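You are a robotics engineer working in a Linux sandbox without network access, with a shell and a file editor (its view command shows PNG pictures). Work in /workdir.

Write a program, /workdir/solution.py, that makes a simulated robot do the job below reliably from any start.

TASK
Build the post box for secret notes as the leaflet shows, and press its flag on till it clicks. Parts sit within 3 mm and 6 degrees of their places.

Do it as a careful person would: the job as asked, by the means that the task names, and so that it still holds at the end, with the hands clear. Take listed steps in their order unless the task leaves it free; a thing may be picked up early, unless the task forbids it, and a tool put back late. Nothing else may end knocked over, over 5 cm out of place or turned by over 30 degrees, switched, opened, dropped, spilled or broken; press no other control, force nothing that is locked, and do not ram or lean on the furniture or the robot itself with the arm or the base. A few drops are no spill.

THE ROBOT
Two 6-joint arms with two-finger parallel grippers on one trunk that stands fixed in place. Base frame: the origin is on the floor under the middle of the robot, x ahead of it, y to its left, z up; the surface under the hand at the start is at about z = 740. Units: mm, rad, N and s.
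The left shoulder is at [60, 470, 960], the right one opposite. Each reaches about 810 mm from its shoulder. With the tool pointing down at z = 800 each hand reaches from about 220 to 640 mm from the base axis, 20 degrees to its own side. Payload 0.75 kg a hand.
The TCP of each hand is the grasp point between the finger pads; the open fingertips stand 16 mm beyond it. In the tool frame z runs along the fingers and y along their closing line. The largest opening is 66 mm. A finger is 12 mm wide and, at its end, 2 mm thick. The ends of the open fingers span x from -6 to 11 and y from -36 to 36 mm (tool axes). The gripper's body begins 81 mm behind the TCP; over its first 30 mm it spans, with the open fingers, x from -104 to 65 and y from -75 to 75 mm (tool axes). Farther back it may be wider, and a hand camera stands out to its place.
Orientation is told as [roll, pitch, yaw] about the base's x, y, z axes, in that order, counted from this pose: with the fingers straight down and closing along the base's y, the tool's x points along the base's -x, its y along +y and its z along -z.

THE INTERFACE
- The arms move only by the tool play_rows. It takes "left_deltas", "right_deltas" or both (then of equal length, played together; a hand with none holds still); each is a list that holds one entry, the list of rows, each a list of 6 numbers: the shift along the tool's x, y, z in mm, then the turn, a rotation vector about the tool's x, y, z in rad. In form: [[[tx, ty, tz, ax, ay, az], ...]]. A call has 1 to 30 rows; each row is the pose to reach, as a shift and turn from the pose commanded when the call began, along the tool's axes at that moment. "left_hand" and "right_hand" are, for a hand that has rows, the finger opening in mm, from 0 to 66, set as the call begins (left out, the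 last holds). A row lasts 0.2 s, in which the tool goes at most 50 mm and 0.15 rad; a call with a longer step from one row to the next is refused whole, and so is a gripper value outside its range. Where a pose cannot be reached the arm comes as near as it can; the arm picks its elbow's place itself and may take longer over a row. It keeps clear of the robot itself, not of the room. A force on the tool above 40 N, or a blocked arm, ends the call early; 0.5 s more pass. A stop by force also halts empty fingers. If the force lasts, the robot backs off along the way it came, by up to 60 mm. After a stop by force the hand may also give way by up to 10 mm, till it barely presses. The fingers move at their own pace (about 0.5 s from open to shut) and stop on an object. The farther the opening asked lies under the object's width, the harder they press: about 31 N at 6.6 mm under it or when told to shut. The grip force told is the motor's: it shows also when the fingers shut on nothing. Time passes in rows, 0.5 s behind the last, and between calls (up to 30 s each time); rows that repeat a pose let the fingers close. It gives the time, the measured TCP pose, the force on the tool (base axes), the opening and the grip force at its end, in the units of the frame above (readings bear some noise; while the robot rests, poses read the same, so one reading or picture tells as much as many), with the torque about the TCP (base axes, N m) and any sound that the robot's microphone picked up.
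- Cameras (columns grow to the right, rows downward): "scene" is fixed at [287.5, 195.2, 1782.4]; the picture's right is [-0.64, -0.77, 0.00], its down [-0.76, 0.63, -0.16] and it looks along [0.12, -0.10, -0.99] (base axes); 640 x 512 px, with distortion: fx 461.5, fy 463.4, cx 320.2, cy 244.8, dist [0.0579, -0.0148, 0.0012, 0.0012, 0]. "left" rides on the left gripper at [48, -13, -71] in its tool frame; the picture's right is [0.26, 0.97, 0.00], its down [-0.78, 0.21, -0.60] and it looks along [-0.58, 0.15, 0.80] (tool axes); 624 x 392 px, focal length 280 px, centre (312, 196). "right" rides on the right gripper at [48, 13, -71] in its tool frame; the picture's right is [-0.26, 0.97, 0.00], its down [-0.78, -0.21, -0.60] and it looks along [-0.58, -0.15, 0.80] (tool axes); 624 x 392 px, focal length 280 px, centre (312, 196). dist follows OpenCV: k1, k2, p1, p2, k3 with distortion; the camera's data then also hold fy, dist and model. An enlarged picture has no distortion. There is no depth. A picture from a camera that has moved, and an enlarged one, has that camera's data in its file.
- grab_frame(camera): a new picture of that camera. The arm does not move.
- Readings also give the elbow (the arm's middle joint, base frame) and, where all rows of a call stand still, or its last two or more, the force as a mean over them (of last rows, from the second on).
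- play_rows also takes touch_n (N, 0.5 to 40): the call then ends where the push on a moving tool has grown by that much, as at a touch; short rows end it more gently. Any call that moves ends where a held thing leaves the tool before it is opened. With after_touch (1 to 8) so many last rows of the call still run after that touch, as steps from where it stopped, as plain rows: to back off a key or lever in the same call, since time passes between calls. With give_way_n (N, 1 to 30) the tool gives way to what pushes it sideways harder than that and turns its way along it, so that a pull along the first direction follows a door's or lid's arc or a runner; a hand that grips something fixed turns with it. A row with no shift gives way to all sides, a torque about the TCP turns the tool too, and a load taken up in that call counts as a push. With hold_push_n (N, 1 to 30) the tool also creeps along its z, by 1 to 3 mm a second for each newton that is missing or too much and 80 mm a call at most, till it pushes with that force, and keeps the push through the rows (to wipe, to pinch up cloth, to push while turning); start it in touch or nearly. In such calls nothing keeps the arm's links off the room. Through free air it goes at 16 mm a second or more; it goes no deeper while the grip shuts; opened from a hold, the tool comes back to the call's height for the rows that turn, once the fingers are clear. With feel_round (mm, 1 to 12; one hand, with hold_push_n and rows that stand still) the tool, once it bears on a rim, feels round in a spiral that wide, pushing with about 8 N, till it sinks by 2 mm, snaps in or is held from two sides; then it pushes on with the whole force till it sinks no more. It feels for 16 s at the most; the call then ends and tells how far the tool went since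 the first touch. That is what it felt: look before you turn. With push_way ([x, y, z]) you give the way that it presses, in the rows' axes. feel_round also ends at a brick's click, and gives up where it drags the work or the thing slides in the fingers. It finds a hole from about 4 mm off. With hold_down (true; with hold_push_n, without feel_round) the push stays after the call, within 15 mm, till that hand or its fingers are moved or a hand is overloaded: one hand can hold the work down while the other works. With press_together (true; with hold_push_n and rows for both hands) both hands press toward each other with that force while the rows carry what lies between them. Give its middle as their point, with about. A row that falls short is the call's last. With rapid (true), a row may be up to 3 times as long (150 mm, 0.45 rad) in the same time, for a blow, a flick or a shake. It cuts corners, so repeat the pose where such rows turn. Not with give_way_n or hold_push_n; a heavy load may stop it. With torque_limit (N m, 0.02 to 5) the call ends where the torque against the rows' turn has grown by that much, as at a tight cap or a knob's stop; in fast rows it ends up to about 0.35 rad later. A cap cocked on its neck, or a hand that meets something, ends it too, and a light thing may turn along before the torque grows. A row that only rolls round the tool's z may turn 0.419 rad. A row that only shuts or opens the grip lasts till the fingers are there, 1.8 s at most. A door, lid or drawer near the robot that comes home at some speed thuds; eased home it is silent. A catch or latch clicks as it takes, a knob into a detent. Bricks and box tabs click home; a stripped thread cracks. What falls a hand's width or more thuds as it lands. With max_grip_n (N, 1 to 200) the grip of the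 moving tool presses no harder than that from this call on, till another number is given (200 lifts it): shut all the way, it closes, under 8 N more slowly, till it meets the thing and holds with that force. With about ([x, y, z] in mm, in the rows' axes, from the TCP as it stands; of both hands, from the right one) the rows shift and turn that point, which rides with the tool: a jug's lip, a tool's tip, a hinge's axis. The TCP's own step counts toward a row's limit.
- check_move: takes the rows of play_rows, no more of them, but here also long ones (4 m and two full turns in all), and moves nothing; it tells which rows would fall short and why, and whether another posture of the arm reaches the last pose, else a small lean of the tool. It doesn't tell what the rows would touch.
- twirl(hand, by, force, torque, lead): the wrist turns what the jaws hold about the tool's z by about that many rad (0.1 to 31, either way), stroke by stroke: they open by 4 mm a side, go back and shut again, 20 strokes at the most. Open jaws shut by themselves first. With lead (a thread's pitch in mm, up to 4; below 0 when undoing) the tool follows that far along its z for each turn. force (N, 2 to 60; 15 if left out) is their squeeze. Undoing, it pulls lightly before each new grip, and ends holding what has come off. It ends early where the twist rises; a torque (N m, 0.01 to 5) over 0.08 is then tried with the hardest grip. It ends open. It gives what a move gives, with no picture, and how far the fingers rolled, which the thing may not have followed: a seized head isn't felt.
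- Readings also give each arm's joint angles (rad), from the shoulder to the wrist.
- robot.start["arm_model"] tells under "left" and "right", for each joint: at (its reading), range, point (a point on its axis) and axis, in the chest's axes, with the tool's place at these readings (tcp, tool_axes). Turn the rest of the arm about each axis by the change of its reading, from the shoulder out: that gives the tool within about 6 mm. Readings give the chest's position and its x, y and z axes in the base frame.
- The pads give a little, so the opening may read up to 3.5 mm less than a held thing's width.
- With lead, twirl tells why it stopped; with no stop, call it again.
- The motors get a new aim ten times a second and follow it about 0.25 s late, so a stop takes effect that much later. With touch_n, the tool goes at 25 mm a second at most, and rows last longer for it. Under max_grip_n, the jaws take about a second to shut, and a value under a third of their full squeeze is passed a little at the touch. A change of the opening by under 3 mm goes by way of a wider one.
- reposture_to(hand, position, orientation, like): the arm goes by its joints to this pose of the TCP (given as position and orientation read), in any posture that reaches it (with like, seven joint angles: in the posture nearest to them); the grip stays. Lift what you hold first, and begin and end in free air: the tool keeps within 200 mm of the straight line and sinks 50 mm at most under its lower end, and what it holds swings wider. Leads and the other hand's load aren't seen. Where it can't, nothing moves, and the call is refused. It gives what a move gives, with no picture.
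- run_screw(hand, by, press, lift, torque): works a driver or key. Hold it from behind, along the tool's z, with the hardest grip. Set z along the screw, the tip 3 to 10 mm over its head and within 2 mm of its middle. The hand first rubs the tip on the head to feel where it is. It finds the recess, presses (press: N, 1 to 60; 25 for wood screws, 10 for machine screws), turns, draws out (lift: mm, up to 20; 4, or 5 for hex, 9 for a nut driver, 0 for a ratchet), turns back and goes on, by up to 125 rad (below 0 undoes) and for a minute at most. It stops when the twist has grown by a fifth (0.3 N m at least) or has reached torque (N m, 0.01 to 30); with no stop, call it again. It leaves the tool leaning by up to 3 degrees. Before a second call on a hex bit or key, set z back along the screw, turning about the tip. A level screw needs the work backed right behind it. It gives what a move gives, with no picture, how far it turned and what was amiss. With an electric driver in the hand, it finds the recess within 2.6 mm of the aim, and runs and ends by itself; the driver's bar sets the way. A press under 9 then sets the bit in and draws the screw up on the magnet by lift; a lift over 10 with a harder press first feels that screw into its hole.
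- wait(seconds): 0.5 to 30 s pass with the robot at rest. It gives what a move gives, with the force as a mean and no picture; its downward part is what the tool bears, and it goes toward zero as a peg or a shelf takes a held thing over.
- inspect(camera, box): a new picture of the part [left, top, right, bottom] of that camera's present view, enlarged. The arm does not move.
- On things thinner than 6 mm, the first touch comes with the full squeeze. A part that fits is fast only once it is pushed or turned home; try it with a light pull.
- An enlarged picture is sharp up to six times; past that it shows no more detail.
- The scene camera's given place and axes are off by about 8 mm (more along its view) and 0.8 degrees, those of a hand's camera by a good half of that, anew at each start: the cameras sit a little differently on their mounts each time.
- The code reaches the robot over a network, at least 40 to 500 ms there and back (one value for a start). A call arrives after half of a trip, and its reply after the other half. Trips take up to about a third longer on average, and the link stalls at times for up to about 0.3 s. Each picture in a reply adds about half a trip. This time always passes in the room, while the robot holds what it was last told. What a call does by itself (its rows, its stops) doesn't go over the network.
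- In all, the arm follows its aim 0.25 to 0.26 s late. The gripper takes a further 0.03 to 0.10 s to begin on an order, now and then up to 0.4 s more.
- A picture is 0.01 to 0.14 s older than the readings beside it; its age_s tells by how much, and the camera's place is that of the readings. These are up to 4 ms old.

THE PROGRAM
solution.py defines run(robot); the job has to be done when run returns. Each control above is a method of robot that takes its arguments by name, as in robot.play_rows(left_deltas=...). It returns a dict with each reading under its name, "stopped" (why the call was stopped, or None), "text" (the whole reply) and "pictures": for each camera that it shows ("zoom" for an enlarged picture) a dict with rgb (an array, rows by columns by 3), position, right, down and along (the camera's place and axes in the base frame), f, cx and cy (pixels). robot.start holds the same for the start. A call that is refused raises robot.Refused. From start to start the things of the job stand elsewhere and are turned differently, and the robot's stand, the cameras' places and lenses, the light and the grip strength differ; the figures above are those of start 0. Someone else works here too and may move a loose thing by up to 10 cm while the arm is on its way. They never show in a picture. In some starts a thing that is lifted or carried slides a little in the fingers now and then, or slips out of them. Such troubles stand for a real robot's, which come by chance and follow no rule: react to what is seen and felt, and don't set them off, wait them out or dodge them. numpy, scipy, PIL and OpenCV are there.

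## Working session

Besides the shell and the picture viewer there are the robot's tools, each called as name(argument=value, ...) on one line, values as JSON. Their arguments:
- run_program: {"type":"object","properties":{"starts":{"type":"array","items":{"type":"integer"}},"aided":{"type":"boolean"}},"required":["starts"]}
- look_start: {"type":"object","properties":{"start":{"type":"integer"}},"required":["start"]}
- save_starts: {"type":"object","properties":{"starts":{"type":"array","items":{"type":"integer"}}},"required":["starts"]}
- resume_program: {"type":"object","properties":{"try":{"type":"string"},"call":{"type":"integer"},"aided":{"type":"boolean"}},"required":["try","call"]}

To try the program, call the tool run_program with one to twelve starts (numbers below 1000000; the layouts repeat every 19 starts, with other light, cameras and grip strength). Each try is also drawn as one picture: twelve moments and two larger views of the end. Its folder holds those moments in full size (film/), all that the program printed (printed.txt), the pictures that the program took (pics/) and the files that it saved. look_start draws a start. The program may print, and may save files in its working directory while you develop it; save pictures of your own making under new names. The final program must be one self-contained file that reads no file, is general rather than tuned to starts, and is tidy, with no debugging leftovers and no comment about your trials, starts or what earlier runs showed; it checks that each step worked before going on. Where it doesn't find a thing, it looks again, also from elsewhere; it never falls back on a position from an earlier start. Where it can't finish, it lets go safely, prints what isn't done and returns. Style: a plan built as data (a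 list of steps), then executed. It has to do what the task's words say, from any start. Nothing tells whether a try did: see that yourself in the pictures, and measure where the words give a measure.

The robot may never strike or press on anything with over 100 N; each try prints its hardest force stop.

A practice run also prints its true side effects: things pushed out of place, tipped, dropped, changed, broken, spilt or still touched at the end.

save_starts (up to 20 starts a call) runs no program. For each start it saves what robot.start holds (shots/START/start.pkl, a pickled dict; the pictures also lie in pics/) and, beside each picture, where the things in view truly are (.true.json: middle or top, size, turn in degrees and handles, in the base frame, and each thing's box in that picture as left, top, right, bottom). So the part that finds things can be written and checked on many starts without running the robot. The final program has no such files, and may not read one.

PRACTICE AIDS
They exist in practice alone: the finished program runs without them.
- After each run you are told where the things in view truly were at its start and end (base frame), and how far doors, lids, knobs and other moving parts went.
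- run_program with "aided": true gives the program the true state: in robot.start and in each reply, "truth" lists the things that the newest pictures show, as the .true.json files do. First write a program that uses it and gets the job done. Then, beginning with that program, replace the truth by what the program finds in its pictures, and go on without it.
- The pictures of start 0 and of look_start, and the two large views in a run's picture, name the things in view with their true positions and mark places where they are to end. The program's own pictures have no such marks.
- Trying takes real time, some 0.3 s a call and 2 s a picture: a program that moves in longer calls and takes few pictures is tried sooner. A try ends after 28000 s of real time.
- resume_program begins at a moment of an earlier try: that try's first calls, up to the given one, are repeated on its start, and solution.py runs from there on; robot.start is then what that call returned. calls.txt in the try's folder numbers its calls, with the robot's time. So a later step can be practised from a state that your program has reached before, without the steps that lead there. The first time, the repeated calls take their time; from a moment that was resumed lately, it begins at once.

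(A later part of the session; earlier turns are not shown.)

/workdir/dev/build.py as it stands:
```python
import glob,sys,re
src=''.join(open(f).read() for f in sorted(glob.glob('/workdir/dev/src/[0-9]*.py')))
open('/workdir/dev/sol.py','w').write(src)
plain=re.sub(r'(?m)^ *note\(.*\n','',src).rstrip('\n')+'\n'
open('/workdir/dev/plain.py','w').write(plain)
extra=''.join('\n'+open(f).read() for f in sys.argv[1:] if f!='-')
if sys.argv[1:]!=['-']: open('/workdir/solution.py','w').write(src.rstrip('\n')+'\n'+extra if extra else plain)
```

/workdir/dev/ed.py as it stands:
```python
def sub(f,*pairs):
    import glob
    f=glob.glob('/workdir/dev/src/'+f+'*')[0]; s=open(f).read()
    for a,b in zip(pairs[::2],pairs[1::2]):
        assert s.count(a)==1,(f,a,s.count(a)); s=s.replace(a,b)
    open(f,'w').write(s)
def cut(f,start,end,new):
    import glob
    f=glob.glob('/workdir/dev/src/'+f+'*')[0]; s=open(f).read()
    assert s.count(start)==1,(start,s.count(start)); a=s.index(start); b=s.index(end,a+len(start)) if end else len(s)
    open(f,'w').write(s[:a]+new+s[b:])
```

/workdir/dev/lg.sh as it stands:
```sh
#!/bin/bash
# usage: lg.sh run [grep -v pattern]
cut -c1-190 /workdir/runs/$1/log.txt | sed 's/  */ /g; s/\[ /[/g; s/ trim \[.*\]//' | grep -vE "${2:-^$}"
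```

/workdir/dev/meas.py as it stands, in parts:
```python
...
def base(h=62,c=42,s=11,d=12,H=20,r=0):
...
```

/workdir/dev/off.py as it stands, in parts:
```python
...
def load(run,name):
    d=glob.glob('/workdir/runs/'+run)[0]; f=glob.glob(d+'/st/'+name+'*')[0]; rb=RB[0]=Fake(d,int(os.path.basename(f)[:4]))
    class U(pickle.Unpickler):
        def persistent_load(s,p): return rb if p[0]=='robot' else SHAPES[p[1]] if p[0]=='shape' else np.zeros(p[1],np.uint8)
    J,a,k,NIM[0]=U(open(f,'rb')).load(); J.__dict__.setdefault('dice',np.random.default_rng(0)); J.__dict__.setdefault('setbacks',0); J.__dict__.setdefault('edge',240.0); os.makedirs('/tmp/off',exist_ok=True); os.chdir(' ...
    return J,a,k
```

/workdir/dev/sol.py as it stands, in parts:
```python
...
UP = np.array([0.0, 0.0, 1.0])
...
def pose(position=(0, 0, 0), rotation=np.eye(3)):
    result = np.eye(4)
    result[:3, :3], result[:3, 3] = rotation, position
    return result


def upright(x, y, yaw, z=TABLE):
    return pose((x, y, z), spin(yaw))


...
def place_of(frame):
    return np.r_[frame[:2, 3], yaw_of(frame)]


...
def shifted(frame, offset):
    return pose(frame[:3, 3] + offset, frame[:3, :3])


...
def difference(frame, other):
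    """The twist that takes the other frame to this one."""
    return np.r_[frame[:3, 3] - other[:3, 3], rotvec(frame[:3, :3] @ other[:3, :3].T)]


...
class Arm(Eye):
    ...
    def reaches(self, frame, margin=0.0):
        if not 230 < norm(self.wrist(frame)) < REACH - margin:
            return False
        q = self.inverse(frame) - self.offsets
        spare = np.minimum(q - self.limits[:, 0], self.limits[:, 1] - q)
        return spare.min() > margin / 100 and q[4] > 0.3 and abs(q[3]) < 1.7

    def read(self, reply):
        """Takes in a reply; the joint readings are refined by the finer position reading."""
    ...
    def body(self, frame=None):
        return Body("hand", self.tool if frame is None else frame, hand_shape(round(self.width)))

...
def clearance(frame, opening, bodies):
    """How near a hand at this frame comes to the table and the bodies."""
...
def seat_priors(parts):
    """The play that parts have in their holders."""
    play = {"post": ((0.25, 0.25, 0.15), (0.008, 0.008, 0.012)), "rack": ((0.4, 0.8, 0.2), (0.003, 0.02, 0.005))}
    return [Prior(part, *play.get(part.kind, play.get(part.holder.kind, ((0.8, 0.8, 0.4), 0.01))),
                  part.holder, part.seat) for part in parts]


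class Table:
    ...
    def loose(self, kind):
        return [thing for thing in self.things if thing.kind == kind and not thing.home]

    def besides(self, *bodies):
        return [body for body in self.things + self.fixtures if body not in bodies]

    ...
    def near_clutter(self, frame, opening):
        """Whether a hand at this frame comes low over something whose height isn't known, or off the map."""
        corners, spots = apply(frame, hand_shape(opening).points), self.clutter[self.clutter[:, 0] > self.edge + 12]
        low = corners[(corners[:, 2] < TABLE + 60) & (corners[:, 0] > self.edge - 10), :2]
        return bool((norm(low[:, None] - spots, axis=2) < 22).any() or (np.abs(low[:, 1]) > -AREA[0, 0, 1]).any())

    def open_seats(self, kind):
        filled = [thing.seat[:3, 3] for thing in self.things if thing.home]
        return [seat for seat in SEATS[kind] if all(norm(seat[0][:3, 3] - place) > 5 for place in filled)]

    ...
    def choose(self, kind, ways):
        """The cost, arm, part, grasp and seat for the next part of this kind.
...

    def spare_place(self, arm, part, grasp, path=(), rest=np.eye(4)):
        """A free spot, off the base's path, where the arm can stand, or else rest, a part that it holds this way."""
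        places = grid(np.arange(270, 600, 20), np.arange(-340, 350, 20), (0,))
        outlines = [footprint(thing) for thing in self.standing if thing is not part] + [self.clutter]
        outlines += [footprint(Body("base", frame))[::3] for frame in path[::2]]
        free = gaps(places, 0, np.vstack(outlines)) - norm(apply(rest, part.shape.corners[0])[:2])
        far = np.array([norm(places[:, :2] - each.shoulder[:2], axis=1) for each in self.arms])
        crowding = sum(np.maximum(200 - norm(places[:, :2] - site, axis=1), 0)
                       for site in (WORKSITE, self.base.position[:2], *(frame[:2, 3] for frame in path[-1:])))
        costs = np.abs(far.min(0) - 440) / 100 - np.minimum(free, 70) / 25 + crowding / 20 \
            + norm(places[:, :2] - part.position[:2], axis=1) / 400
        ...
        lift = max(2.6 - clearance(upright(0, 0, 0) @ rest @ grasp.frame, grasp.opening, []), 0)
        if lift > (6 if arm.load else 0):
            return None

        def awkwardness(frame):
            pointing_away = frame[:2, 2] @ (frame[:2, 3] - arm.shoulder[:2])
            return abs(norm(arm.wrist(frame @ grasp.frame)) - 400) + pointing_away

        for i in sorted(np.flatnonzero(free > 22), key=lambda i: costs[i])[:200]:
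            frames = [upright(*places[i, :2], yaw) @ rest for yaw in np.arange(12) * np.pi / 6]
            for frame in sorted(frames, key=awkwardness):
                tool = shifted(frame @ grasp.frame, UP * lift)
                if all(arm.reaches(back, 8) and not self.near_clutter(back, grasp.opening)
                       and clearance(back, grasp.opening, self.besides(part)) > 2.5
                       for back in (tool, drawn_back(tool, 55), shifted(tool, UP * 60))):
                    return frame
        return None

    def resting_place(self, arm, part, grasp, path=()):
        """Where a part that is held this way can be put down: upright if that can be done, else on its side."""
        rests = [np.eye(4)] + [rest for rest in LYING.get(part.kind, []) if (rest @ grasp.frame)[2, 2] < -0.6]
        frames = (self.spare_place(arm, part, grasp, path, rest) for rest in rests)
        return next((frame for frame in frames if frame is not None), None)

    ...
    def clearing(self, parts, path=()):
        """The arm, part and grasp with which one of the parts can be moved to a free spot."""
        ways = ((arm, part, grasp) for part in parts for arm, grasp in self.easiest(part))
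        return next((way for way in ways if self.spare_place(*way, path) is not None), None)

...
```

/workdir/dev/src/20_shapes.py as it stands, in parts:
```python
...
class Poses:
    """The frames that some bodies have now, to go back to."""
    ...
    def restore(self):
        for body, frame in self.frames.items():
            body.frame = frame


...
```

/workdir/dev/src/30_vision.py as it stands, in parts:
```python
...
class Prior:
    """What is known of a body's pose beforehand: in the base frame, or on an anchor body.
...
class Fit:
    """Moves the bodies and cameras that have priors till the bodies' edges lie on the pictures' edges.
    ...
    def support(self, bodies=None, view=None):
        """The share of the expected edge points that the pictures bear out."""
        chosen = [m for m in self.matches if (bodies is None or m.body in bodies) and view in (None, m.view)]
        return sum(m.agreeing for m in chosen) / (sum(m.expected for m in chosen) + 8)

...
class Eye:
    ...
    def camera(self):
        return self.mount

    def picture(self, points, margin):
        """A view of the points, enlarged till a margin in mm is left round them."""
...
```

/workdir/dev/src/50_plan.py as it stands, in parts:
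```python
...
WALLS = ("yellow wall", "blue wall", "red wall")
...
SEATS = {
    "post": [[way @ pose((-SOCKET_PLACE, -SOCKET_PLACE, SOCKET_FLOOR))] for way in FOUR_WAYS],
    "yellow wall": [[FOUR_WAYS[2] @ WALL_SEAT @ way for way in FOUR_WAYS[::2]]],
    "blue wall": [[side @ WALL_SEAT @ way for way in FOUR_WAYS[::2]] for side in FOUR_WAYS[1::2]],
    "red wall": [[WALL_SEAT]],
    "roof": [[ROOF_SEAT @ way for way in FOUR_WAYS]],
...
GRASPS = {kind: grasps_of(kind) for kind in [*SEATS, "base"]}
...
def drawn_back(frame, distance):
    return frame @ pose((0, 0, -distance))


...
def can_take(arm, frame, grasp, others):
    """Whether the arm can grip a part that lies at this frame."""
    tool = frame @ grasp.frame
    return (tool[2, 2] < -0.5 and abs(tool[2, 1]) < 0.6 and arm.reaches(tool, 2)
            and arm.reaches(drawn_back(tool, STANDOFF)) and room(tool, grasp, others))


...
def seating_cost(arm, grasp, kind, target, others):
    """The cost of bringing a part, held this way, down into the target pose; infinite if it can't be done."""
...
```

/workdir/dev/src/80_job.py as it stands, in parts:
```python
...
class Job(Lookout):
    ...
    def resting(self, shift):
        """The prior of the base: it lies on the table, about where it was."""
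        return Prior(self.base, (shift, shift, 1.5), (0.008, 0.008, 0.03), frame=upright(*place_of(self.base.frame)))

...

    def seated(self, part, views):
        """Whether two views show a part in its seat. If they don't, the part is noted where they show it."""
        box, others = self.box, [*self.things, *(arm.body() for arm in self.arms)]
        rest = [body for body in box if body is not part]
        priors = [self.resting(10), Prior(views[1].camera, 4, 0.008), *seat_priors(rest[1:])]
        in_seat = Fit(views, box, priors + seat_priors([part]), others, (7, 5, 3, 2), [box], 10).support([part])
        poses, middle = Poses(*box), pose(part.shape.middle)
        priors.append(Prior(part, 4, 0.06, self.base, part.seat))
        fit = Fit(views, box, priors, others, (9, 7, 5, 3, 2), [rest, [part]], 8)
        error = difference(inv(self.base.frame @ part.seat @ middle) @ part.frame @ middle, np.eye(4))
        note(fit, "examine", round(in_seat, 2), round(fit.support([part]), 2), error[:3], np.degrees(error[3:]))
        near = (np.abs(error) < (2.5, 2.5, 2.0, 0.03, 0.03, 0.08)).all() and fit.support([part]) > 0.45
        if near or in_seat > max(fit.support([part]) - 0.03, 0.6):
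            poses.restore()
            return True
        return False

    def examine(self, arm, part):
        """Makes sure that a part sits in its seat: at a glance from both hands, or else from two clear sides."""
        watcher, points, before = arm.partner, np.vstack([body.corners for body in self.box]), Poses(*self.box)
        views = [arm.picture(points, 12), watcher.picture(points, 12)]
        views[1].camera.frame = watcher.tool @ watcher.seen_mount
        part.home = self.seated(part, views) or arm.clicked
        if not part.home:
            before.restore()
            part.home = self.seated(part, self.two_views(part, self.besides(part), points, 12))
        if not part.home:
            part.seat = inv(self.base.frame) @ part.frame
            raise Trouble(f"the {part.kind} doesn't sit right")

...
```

```bash
cd /workdir/dev; python - <<'E'
from ed import *
sub('80','''        if near or in_seat > max(fit.support([part]) - 0.03, 0.6):
''','''        if near or in_seat > max(fit.support([part]) - (0.2 if part.kind in WALLS else 0.03), 0.6):
''')
sub('60','''    def spare_place(self, arm, part, grasp, path=(), rest=np.eye(4)):
        """A free spot, off the base's path, where the arm can stand, or else rest, a part that it holds this way."""
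''','''    def onward(self, part):
        """The best costs, arms and grasps with which a part could be built in now, if its kind comes next."""
        if part.kind != next(filter(self.loose, SEATS)):
            return []
        ways = [(seating_cost(arm, grasp, part.kind, self.base.frame @ frame, self.besides(part)), arm, grasp)
                for seat in self.open_seats(part.kind) for frame in seat
                for arm in self.arms for grasp in GRASPS[part.kind]]
        return sorted((way for way in ways if way[0] < 2), key=lambda way: way[0])[:60]

    def spare_place(self, arm, part, grasp, path=(), rest=np.eye(4)):
        """A free spot, off the base's path, where the arm can stand, or else rest, a part that it holds this way.
        Spots from which the part can be built in are preferred."""
''')
cut('60','''        for i in sorted(np.flatnonzero(free > 22), key=lambda i: costs[i])[:200]:''','''    def resting_place(''','''        def possible(frame):
            tool = shifted(frame @ grasp.frame, UP * lift)
            return all(arm.reaches(back, 8) and not self.near_clutter(back, grasp.opening)
                       and clearance(back, grasp.opening, others) > 2.5
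                       for back in (tool, drawn_back(tool, 55), shifted(tool, UP * 60)))

        def later(frame):
            """How much harder than at best it is to build the part in from there."""
            return next((cost - onward[0][0] for cost, taker, way in onward
                         if taker.reaches(frame @ way.frame, 10) and can_take(taker, frame, way, others)),
                        3.0 if onward else 0.0)

        others, onward, best = self.besides(part), [] if path else self.onward(part), (np.inf, None)
        for i in sorted(np.flatnonzero(free > 22), key=lambda i: costs[i])[:200]:
            frames = [upright(*places[i, :2], yaw) @ rest for yaw in np.arange(12) * np.pi / 6]
            for frame in sorted(frames, key=awkwardness):
                if costs[i] < best[0] - 0.3 and possible(frame) and costs[i] + later(frame) < best[0] - 0.3:
                    best = costs[i] + later(frame), frame
        return best[1]

''')
E
cd ..; python dev/build.py -; cat > /tmp/e4.py <<'E'
exec(open('/workdir/dev/off.py').read())
for run,n in zip(sys.argv[1::2],sys.argv[2::2]):
    J,a,k=load(run,n+'_make_room'); kind=a[0]
    t=time.time(); w=J.clearing(J.loose(kind)); 
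    if not w: print('none'); continue
    arm,part,grasp=w; f=J.spare_place(*w); print(run,n,kind,'before',J.choose(kind,J.ways(kind))[0],part.position,'->',place_of(f),round(time.time()-t,1),'s')
    part.frame=f; print('   after',J.choose(kind,J.ways(kind))[:2])
E
python /tmp/e4.py 044_start167 0566 044_start167 0599 043_start176 0529 043_start176 0228 043_start166 $(ls runs/043_start166/st | grep make_room | tail -1 | cut -c1-4) 043_start172 $(ls runs/043_start172/st | grep make_room | tail -1 | cut -c1-4) 043_start175 $(ls runs/043_start175/st | grep make_room | tail -1 | cut -c1-4)
```

```text
044_start167 0566 flag before inf [ 642.28 -202.1   740.  ] -> [ 510.   -120.      1.05] 3.2 s
   after (np.float64(0.8622267907170933), <solmod.Arm object at 0x7f3a02840e10>)
044_start167 0599 flag before inf [ 540.02 -118.42  740.  ] -> [ 510.   -120.      1.05] 2.5 s
   after (np.float64(1.148457926413347), <solmod.Arm object at 0x7f39e8305950>)
043_start176 0529 post before inf [469.88 320.31 740.  ] -> [470.   320.    -2.09] 8.0 s
   after (inf, <solmod.Arm object at 0x7f39e8305e50>)
043_start176 0228 post before 1.6932461381138453 [529.46 234.6  740.  ] -> [450.   260.    -1.57] 0.6 s
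   after (np.float64(1.5574079785617174), <solmod.Arm object at 0x7f3a02843250>)
043_start166 0505 flag before 2.759094943492222 [ 652.13 -205.94  740.  ] -> [ 490.   -340.      3.14] 2.7 s
   after (np.float64(1.4952098683687565), <solmod.Arm object at 0x7f39e83060d0>)
043_start172 0483 flag before 2.213604 [601.02  80.72 740.  ] -> [410.   200.    -2.09] 1.9 s
   after (np.float64(0.5653773882979757), <solmod.Arm object at 0x7f39e8306210>)
043_start175 0549 flag before 2.213604 [520.8    7.96 740.  ] -> [430. 220.   0.] 2.3 s
   after (np.float64(0.17169828252115804), <solmod.Arm object at 0x7f39e8306490>)
```

```bash
cd /workdir; cat > /tmp/e5.py <<'E'
exec(open('/workdir/dev/off.py').read())
res=[]
def note(*w):
    if w[1]=='examine': res.append((w[2],w[3]))
for f in sorted(glob.glob('/workdir/runs/043_start17[0-4]/st/*_examine.pkl')):
    run,n=f.split('/')[-3],f.split('/')[-1][:-4]
    out=[]
    for dz in (0,-4,-8):
        J,a,k=load(run,n); arm,part=a
        if part.kind not in WALLS: break
        watcher, points = arm.partner, np.vstack([body.corners for body in J.box])
        views = [arm.picture(points, 12), watcher.picture(points, 12)]
        views[1].camera.frame = watcher.tool @ watcher.seen_mount
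        part.seat=shifted(part.seat,UP*dz); part.frame=shifted(part.frame,UP*dz)
        r=J.seated(part,views); out.append((r,*res[-1]))
    if out: print(run,n,part.kind,out)
E
python /tmp/e5.py
```

```text
043_start170 0299_examine yellow wall [(True, 0.82, 0.81), (True, 0.83, 0.85), (False, 0.4, 0.84)]
043_start170 0338_examine blue wall [(True, 0.83, 0.83), (False, 0.34, 0.81), (False, 0.09, 0.84)]
043_start170 0382_examine blue wall [(True, 0.83, 0.81), (True, 0.71, 0.81), (True, 0.66, 0.81)]
043_start170 0424_examine red wall [(True, 0.88, 0.89), (True, 0.8, 0.88), (True, 0.84, 0.88)]
043_start171 0361_examine yellow wall [(True, 0.87, 0.91), (False, 0.59, 0.86), (False, 0.54, 0.88)]
043_start171 0404_examine blue wall [(True, 0.84, 0.87), (False, 0.44, 0.87), (False, 0.56, 0.87)]
043_start171 0446_examine blue wall [(True, 0.82, 0.82), (True, 0.66, 0.82), (True, 0.72, 0.77)]
043_start171 0498_examine red wall [(True, 0.86, 0.84), (False, 0.61, 0.84), (False, 0.58, 0.84)]
043_start172 0333_examine yellow wall [(True, 0.83, 0.82), (False, 0.43, 0.81), (False, 0.54, 0.81)]
043_start172 0373_examine blue wall [(True, 0.6, 0.62), (True, 0.73, 0.73), (True, 0.68, 0.74)]
043_start172 0412_examine blue wall [(True, 0.8, 0.8), (True, 0.77, 0.79), (False, 0.49, 0.77)]
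043_start172 0450_examine red wall [(True, 0.85, 0.85), (True, 0.72, 0.85), (True, 0.69, 0.87)]
043_start173 0314_examine yellow wall [(True, 0.88, 0.87), (True, 0.89, 0.87), (False, 0.56, 0.87)]
043_start173 0355_examine blue wall [(True, 0.8, 0.85), (True, 0.87, 0.79), (False, 0.41, 0.88)]
043_start173 0402_examine blue wall [(True, 0.79, 0.78), (True, 0.69, 0.77), (False, 0.52, 0.79)]
043_start173 0445_examine blue wall [(True, 0.84, 0.8), (True, 0.73, 0.83), (False, 0.59, 0.61)]
043_start173 0485_examine red wall [(True, 0.88, 0.77), (True, 0.88, 0.77), (True, 0.65, 0.75)]
043_start174 0375_examine yellow wall [(True, 0.85, 0.85), (False, 0.51, 0.85), (True, 0.66, 0.85)]
043_start174 0415_examine blue wall [(True, 0.81, 0.83), (False, 0.6, 0.81), (False, 0.33, 0.69)]
043_start174 0456_examine blue wall [(True, 0.83, 0.82), (True, 0.82, 0.81), (False, 0.37, 0.85)]
043_start174 0494_examine red wall [(True, 0.87, 0.85), (True, 0.69, 0.85), (False, 0.15, 0.87)]
```

```bash
cd /workdir/dev; python - <<'E'
from ed import *
cut('80','    def seated(self, part, views):','    def examine(self','''    def seated(self, part, views):
        """Whether two views show a part in its seat. If they don't, the part is noted where they show it."""
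        box, others = self.box, [*self.things, *(arm.body() for arm in self.arms)]
        rest, middle = [body for body in box if body is not part], pose(part.shape.middle)
        priors = [self.resting(10), Prior(views[1].camera, 4, 0.008), *seat_priors(rest[1:])]

        def fitted(prior, *search):
            fit = Fit(views, box, [*priors, prior], others, *search)
            error = difference(inv(self.base.frame @ part.seat @ middle) @ part.frame @ middle, np.eye(4))
            note(fit, "examine", round(fit.support([part]), 2), error[:3], np.degrees(error[3:]))
            return fit.support([part]), (np.abs(error) < (2.5, 2.5, 2.0, 0.03, 0.03, 0.08)).all(), Poses(*box)

        in_seat, stays, poses = fitted(*seat_priors([part]), (7, 5, 3, 2), [box], 10)
        free, near, _ = fitted(Prior(part, 4, 0.06, self.base, part.seat), (9, 7, 5, 3, 2), [rest, [part]], 8)
        if (near and free > 0.45) or (stays and in_seat > max(free - (0.12 if part.kind in WALLS else 0.03), 0.6)):
            poses.restore()
            return True
        return False

''')
E
cd ..; python dev/build.py -; cat > /tmp/e5.py <<'E'
exec(open('/workdir/dev/off.py').read())
res=[]
def note(*w):
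    if w[1]=='examine': res.append((w[2],float(w[3][2].round(1))))
tot={}
for f in sorted(glob.glob('/workdir/runs/'+sys.argv[1]+'/st/*_examine.pkl')):
    run,n=f.split('/')[-3],f.split('/')[-1][:-4]
    out=[]
    for dz in (0,-4,-8):
        J,a,k=load(run,n); arm,part=a
        watcher, points = arm.partner, np.vstack([body.corners for body in J.box])
        views = [arm.picture(points, 12), watcher.picture(points, 12)]
        views[1].camera.frame = watcher.tool @ watcher.seen_mount
        part.seat=shifted(part.seat,UP*dz); part.frame=shifted(part.frame,UP*dz)
        r=J.seated(part,views); out.append((bool(r),*res[-2],*res[-1])); tot.setdefault((part.kind[-4:],dz),[]).append(bool(r))
    if [o[0] for o in out]!=[True,False,False]: print(run,n,part.kind,out)
print({k:(sum(v),len(v)) for k,v in tot.items()})
E
python /tmp/e5.py '043_start17*' > /tmp/o1.txt & python /tmp/e5.py '044_start*' > /tmp/o2.txt; wait; cat /tmp/o1.txt /tmp/o2.txt | sed 's/np.float64//g'
```

```text
Still running in the background as job /tmp/bash_jobs.1000/bb60f8f6e981 (pid 11250).
```

```bash
cd /workdir; for r in 036_start121 036_start126 036_start127 037_start137 039_start150 039_start153 044_start173; do echo "== $r $(grep -c SCHED runs/$r/solution.py)"; dev/lg.sh $r "sight|pennant|clutter|edge" | grep -B2 -A1 "left the tool" | cut -c1-120; done
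```

```text
== 036_start121 0
 132 336 l down [-0.11 -0.86 -0.13 -0.07 -0.09 -0.18] F [0.4 -1. -1.4] w 35.9
 133 338 l closed [0.39 -0.35 -0.04 -0.16 -0.04 -0.09] F [0.3 -0.7 0.8] w 19.1
 call 136 play_rows STOPPED stopped in row 1 (left hand): the held thing left the tool; the commanded pose is now the me
stand the second post in the base: the post slipped out of the fingers
== 036_start126 0
 202 418 l down [-0.22 0.4 0.56 -0.42 -0.08 -0.1 ] F [-0.1 0.3 1.6] w 36.1
 203 420 l closed [-0.64 0.43 -0.54 -0.38 0.06 -0.13] F [0.4 0.4 4.2] w 19.2
 call 205 play_rows STOPPED stopped in row 12 (left hand): the held thing left the tool; the commanded pose is now the m
 call 205 play_rows heard: thud
== 036_start127 0
 185 400 l down [0.54 -0.2 0.16 -0.18 -0.05 0.25] F [-0.8 0.8 1.4] w 36.0
 186 402 l closed [0.54 -0.2 0.07 -0.18 -0.05 0.25] F [0.4 -0.5 1.8] w 19.1
 call 188 play_rows STOPPED stopped in row 12 (left hand): the held thing left the tool; the commanded pose is now the m
 call 188 play_rows heard: thud
== 037_start137 0
 118 203 l down [0.62 0.83 -0.75 -0.06 0.02 0.23] F [-0.7 1.7 0.3] w 36.0
 119 205 l closed [1.24 0.48 -0.46 -0.14 -0.21 0.13] F [-0.4 0.1 0.2] w 19.1
 call 122 play_rows STOPPED stopped in row 3 (left hand): the held thing left the tool; the commanded pose is now the me
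stand the first post in the base: the right arm was stopped: stopped in row 3 (left hand): the held thing left the tool;
stand the first post in the base: the post slipped out of the fingers
== 039_start150 0
 365 954 r down [-0.29 0.46 0.6 -0.13 -0.34 0.84] F [0.7 1. 1.6] w 35.8
 366 956 r closed [-0.58 0.28 0.27 -0.16 -0.26 0.83] F [-0.3 1.8 4. ] w 19.3
 call 368 play_rows STOPPED stopped in row 1 (right hand): the held thing left the tool; the commanded pose is now the m
stand the third post in the base: the post slipped out of the fingers
== 039_start153 0
 511 1421 v080 gauge part [0.47, 0.28] box [0.78, 0.86] (0, 30) base [325.48 -0.87 740. ] -174.39
press the flag on till it clicks: can't make out the flag at the box
 call 513 play_rows STOPPED stopped in row 14 (left hand): the held thing left the tool; the commanded pose is now the m
 call 513 play_rows heard: thud
== 044_start173 0
 407 1198 r down [0.83 -0.65 -1.28 0.15 0.13 -0.1 ] F [0.4 0.3 0.8] w 17.9
 408 1200 r closed [0.73 -0.85 -1.66 0.11 0.17 -0.11] F [-0.4 0.5 4.7] w 3.0
 call 410 play_rows STOPPED stopped in row 21 (right hand): the held thing left the tool; the commanded pose is now the 
 call 410 play_rows heard: thud
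```

```bash
cat /tmp/bash_jobs.1000/bb60f8f6e981/stdout | cut -c1-200 | tail -50; cat /tmp/bash_jobs.1000/bb60f8f6e981/stderr | tail
```

```text
043_start170 0299_examine yellow wall [(True, 0.82, -0.1, 0.81, -0.7), (True, 0.83, 0.4, 0.85, 3.0), (False, 0.4, 0.2, 0.84, 6.8)]
043_start170 0382_examine blue wall [(True, 0.83, 0.1, 0.81, 0.2), (True, 0.71, 1.9, 0.81, 4.1), (False, 0.66, 0.7, 0.81, 8.1)]
043_start170 0424_examine red wall [(True, 0.88, -0.0, 0.89, -0.1), (True, 0.8, 1.9, 0.88, 3.9), (True, 0.84, -0.3, 0.88, 7.9)]
043_start171 0217_examine post [(True, 0.85, 0.1, 0.82, 0.2), (False, 0.64, 0.1, 0.82, 4.2), (True, 0.63, 0.1, 0.58, 3.4)]
043_start171 0266_examine post [(True, 0.8, 0.1, 0.85, 0.3), (False, 0.65, -0.0, 0.85, 4.3), (True, 0.62, -0.0, 0.64, 1.5)]
043_start171 0446_examine blue wall [(True, 0.82, 0.1, 0.82, 0.2), (False, 0.66, 2.5, 0.82, 4.2), (True, 0.72, 1.2, 0.77, 8.3)]
043_start171 0534_examine roof [(True, 0.8, 0.0, 0.81, -0.2), (True, 0.8, 0.7, 0.8, 3.4), (True, 0.8, 0.2, 0.8, 7.7)]
043_start172 0373_examine blue wall [(True, 0.6, -0.0, 0.62, -0.4), (True, 0.73, 0.0, 0.73, 0.5), (True, 0.68, 0.0, 0.74, 1.7)]
043_start172 0412_examine blue wall [(True, 0.8, -0.1, 0.8, -0.6), (True, 0.77, 0.6, 0.79, 3.3), (False, 0.49, 0.0, 0.77, 7.1)]
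043_start172 0481_examine roof [(True, 0.86, 0.1, 0.86, -0.0), (True, 0.86, -0.1, 0.86, 3.9), (True, 0.82, 0.0, 0.8, 7.9)]
043_start173 0355_examine blue wall [(True, 0.8, -0.0, 0.85, -0.9), (True, 0.87, 0.5, 0.79, 3.2), (False, 0.41, 0.1, 0.88, 6.4)]
043_start173 0402_examine blue wall [(True, 0.79, 0.1, 0.78, 0.0), (True, 0.69, 0.8, 0.77, 4.2), (False, 0.52, -0.1, 0.79, 7.9)]
043_start173 0445_examine blue wall [(True, 0.84, -0.1, 0.8, -0.5), (True, 0.73, 0.3, 0.83, 3.3), (False, 0.59, 0.1, 0.61, 6.5)]
043_start173 0485_examine red wall [(True, 0.88, 0.0, 0.77, 0.0), (False, 0.88, 2.6, 0.77, 4.0), (True, 0.65, 1.2, 0.75, 8.0)]
043_start174 0456_examine blue wall [(True, 0.83, -0.3, 0.82, -1.0), (True, 0.82, 0.7, 0.81, 2.8), (False, 0.37, 0.2, 0.85, 6.6)]
043_start174 0528_examine roof [(True, 0.83, 0.2, 0.83, 0.1), (True, 0.84, -0.7, 0.82, -3.0), (True, 0.64, -0.2, 0.76, 1.9)]
043_start175 0285_examine yellow wall [(True, 0.79, -0.1, 0.8, -0.2), (True, 0.75, 0.6, 0.79, 3.7), (False, 0.54, 0.1, 0.79, 7.6)]
043_start175 0365_examine blue wall [(True, 0.82, -0.0, 0.75, 0.2), (False, 0.64, 2.1, 0.76, 4.3), (True, 0.71, 0.5, 0.76, 8.1)]
043_start175 0547_examine roof [(True, 0.8, -0.1, 0.81, 0.0), (True, 0.8, 1.3, 0.81, 3.9), (False, 0.32, 0.8, 0.76, 6.5)]
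043_start176 0875_examine red wall [(True, 0.77, -0.1, 0.77, -0.4), (True, 0.77, 0.6, 0.78, 3.4), (False, 0.51, -0.0, 0.79, 7.2)]
043_start176 0912_examine roof [(True, 0.81, 0.1, 0.81, 0.1), (True, 0.82, -0.1, 0.81, 4.1), (False, 0.28, -0.3, 0.8, 8.1)]
043_start177 0604_examine roof [(True, 0.77, 0.2, 0.77, 0.2), (True, 0.78, 1.6, 0.77, 4.2), (False, 0.45, 1.6, 0.77, 8.1)]
{('post', 0): (32, 32), ('post', -4): (0, 32), ('post', -8): (2, 32), ('wall', 0): (33, 33), ('wall', -4): (11, 33), ('wall', -8): (5, 33), ('roof', 0): (8, 8), ('roof', -4): (6, 8), ('roof', -8): (3,
044_start167 0363_examine yellow wall [(True, 0.69, 0.0, 0.76, -0.3), (True, 0.78, 0.1, 0.78, 3.2), (False, 0.63, 0.1, 0.79, 6.1)]
044_start167 0514_examine red wall [(True, 0.69, -0.0, 0.67, -7.9), (True, 0.63, 0.0, 0.69, -2.0), (True, 0.71, -0.1, 0.7, -2.0)]
044_start167 0558_examine roof [(True, 0.85, 0.1, 0.83, 0.3), (True, 0.83, 0.7, 0.83, 4.2), (False, 0.45, 1.3, 0.84, 8.2)]
044_start173 0182_examine post [(True, 0.91, 0.0, 0.91, 0.1), (False, 0.78, 0.1, 0.91, 4.1), (True, 0.77, 0.0, 0.79, 2.1)]
044_start173 0245_examine post [(True, 0.91, 0.1, 0.92, 0.3), (False, 0.7, -0.0, 0.92, 4.3), (True, 0.66, 0.0, 0.62, 5.6)]
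044_start173 0342_examine yellow wall [(True, 0.88, -0.1, 0.9, -0.8), (True, 0.86, 0.5, 0.82, 2.8), (False, 0.44, 0.6, 0.87, 6.7)]
044_start176 0294_examine post [(True, 0.84, 0.1, 0.83, 0.2), (False, 0.64, 0.1, 0.83, 4.2), (True, 0.62, -0.0, 0.64, 3.8)]
044_start176 0528_examine roof [(True, 0.81, 0.1, 0.81, 0.1), (True, 0.82, -0.7, 0.81, 4.0), (False, 0.58, 0.1, 0.81, 8.0)]
044_start178 0294_examine yellow wall [(True, 0.82, 0.0, 0.8, -0.2), (True, 0.8, 0.1, 0.75, 1.0), (True, 0.71, 0.1, 0.75, 3.4)]
044_start178 0449_examine blue wall [(True, 0.86, 0.1, 0.83, 0.0), (False, 0.79, 2.0, 0.83, 4.0), (True, 0.64, -0.1, 0.75, 7.9)]
044_start178 0537_examine roof [(True, 0.81, -0.0, 0.8, 0.2), (True, 0.81, 1.7, 0.8, 4.1), (True, 0.8, -0.6, 0.81, -0.6)]
044_start179 0115_examine post [(True, 0.87, 0.1, 0.9, 0.5), (False, 0.73, 0.0, 0.9, 4.5), (True, 0.7, -0.0, 0.67, -0.8)]
044_start179 0492_examine blue wall [(True, 0.67, 0.1, 0.63, 0.6), (True, 0.66, -0.0, 0.71, 0.8), (True, 0.65, 0.0, 0.68, 2.3)]
044_start179 0540_examine blue wall [(True, 0.79, -0.2, 0.81, -0.5), (True, 0.8, 0.7, 0.83, 3.4), (False, 0.51, 0.0, 0.84, 7.2)]
044_start179 0628_examine roof [(True, 0.85, 0.1, 0.85, 0.4), (True, 0.85, 1.2, 0.85, 4.3), (False, 0.51, 1.5, 0.75, 8.6)]
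044_start180 0511_examine blue wall [(True, 0.82, 0.0, 0.72, 0.1), (False, 0.54, 1.6, 0.8, 4.0), (True, 0.63, 0.9, 0.74, 8.0)]
044_start180 0559_examine red wall [(True, 0.8, -0.0, 0.82, -0.2), (True, 0.66, 0.1, 0.56, -9.7), (False, 0.38, 0.1, 0.47, -19.1)]
044_start180 0598_examine roof [(True, 0.82, 0.0, 0.81, -0.3), (True, 0.78, -1.5, 0.8, -4.4), (True, 0.8, 0.1, 0.8, 0.6)]
{('post', 0): (24, 24), ('post', -4): (0, 24), ('post', -8): (4, 24), ('wall', 0): (25, 25), ('wall', -4): (7, 25), ('wall', -8): (5, 25), ('roof', 0): (5, 5), ('roof', -4): (5, 5), ('roof', -8): (2, 
```

```bash
cd /workdir; python dev/build.py; python dev/lint.py; wc -l solution.py; ls runs | tail -15; grep -n "note(" solution.py | head
```

```text
never loaded: ['run']
once-loaded attrs: ['yellowness', 'targets', 'given_mount', 'assumed', 'dice']
2170 lines
2169 solution.py
043_start169
043_start170
043_start171
043_start172
043_start173
043_start174
043_start175
043_start176
043_start177
044_start167
044_start173
044_start176
044_start178
044_start179
044_start180
```

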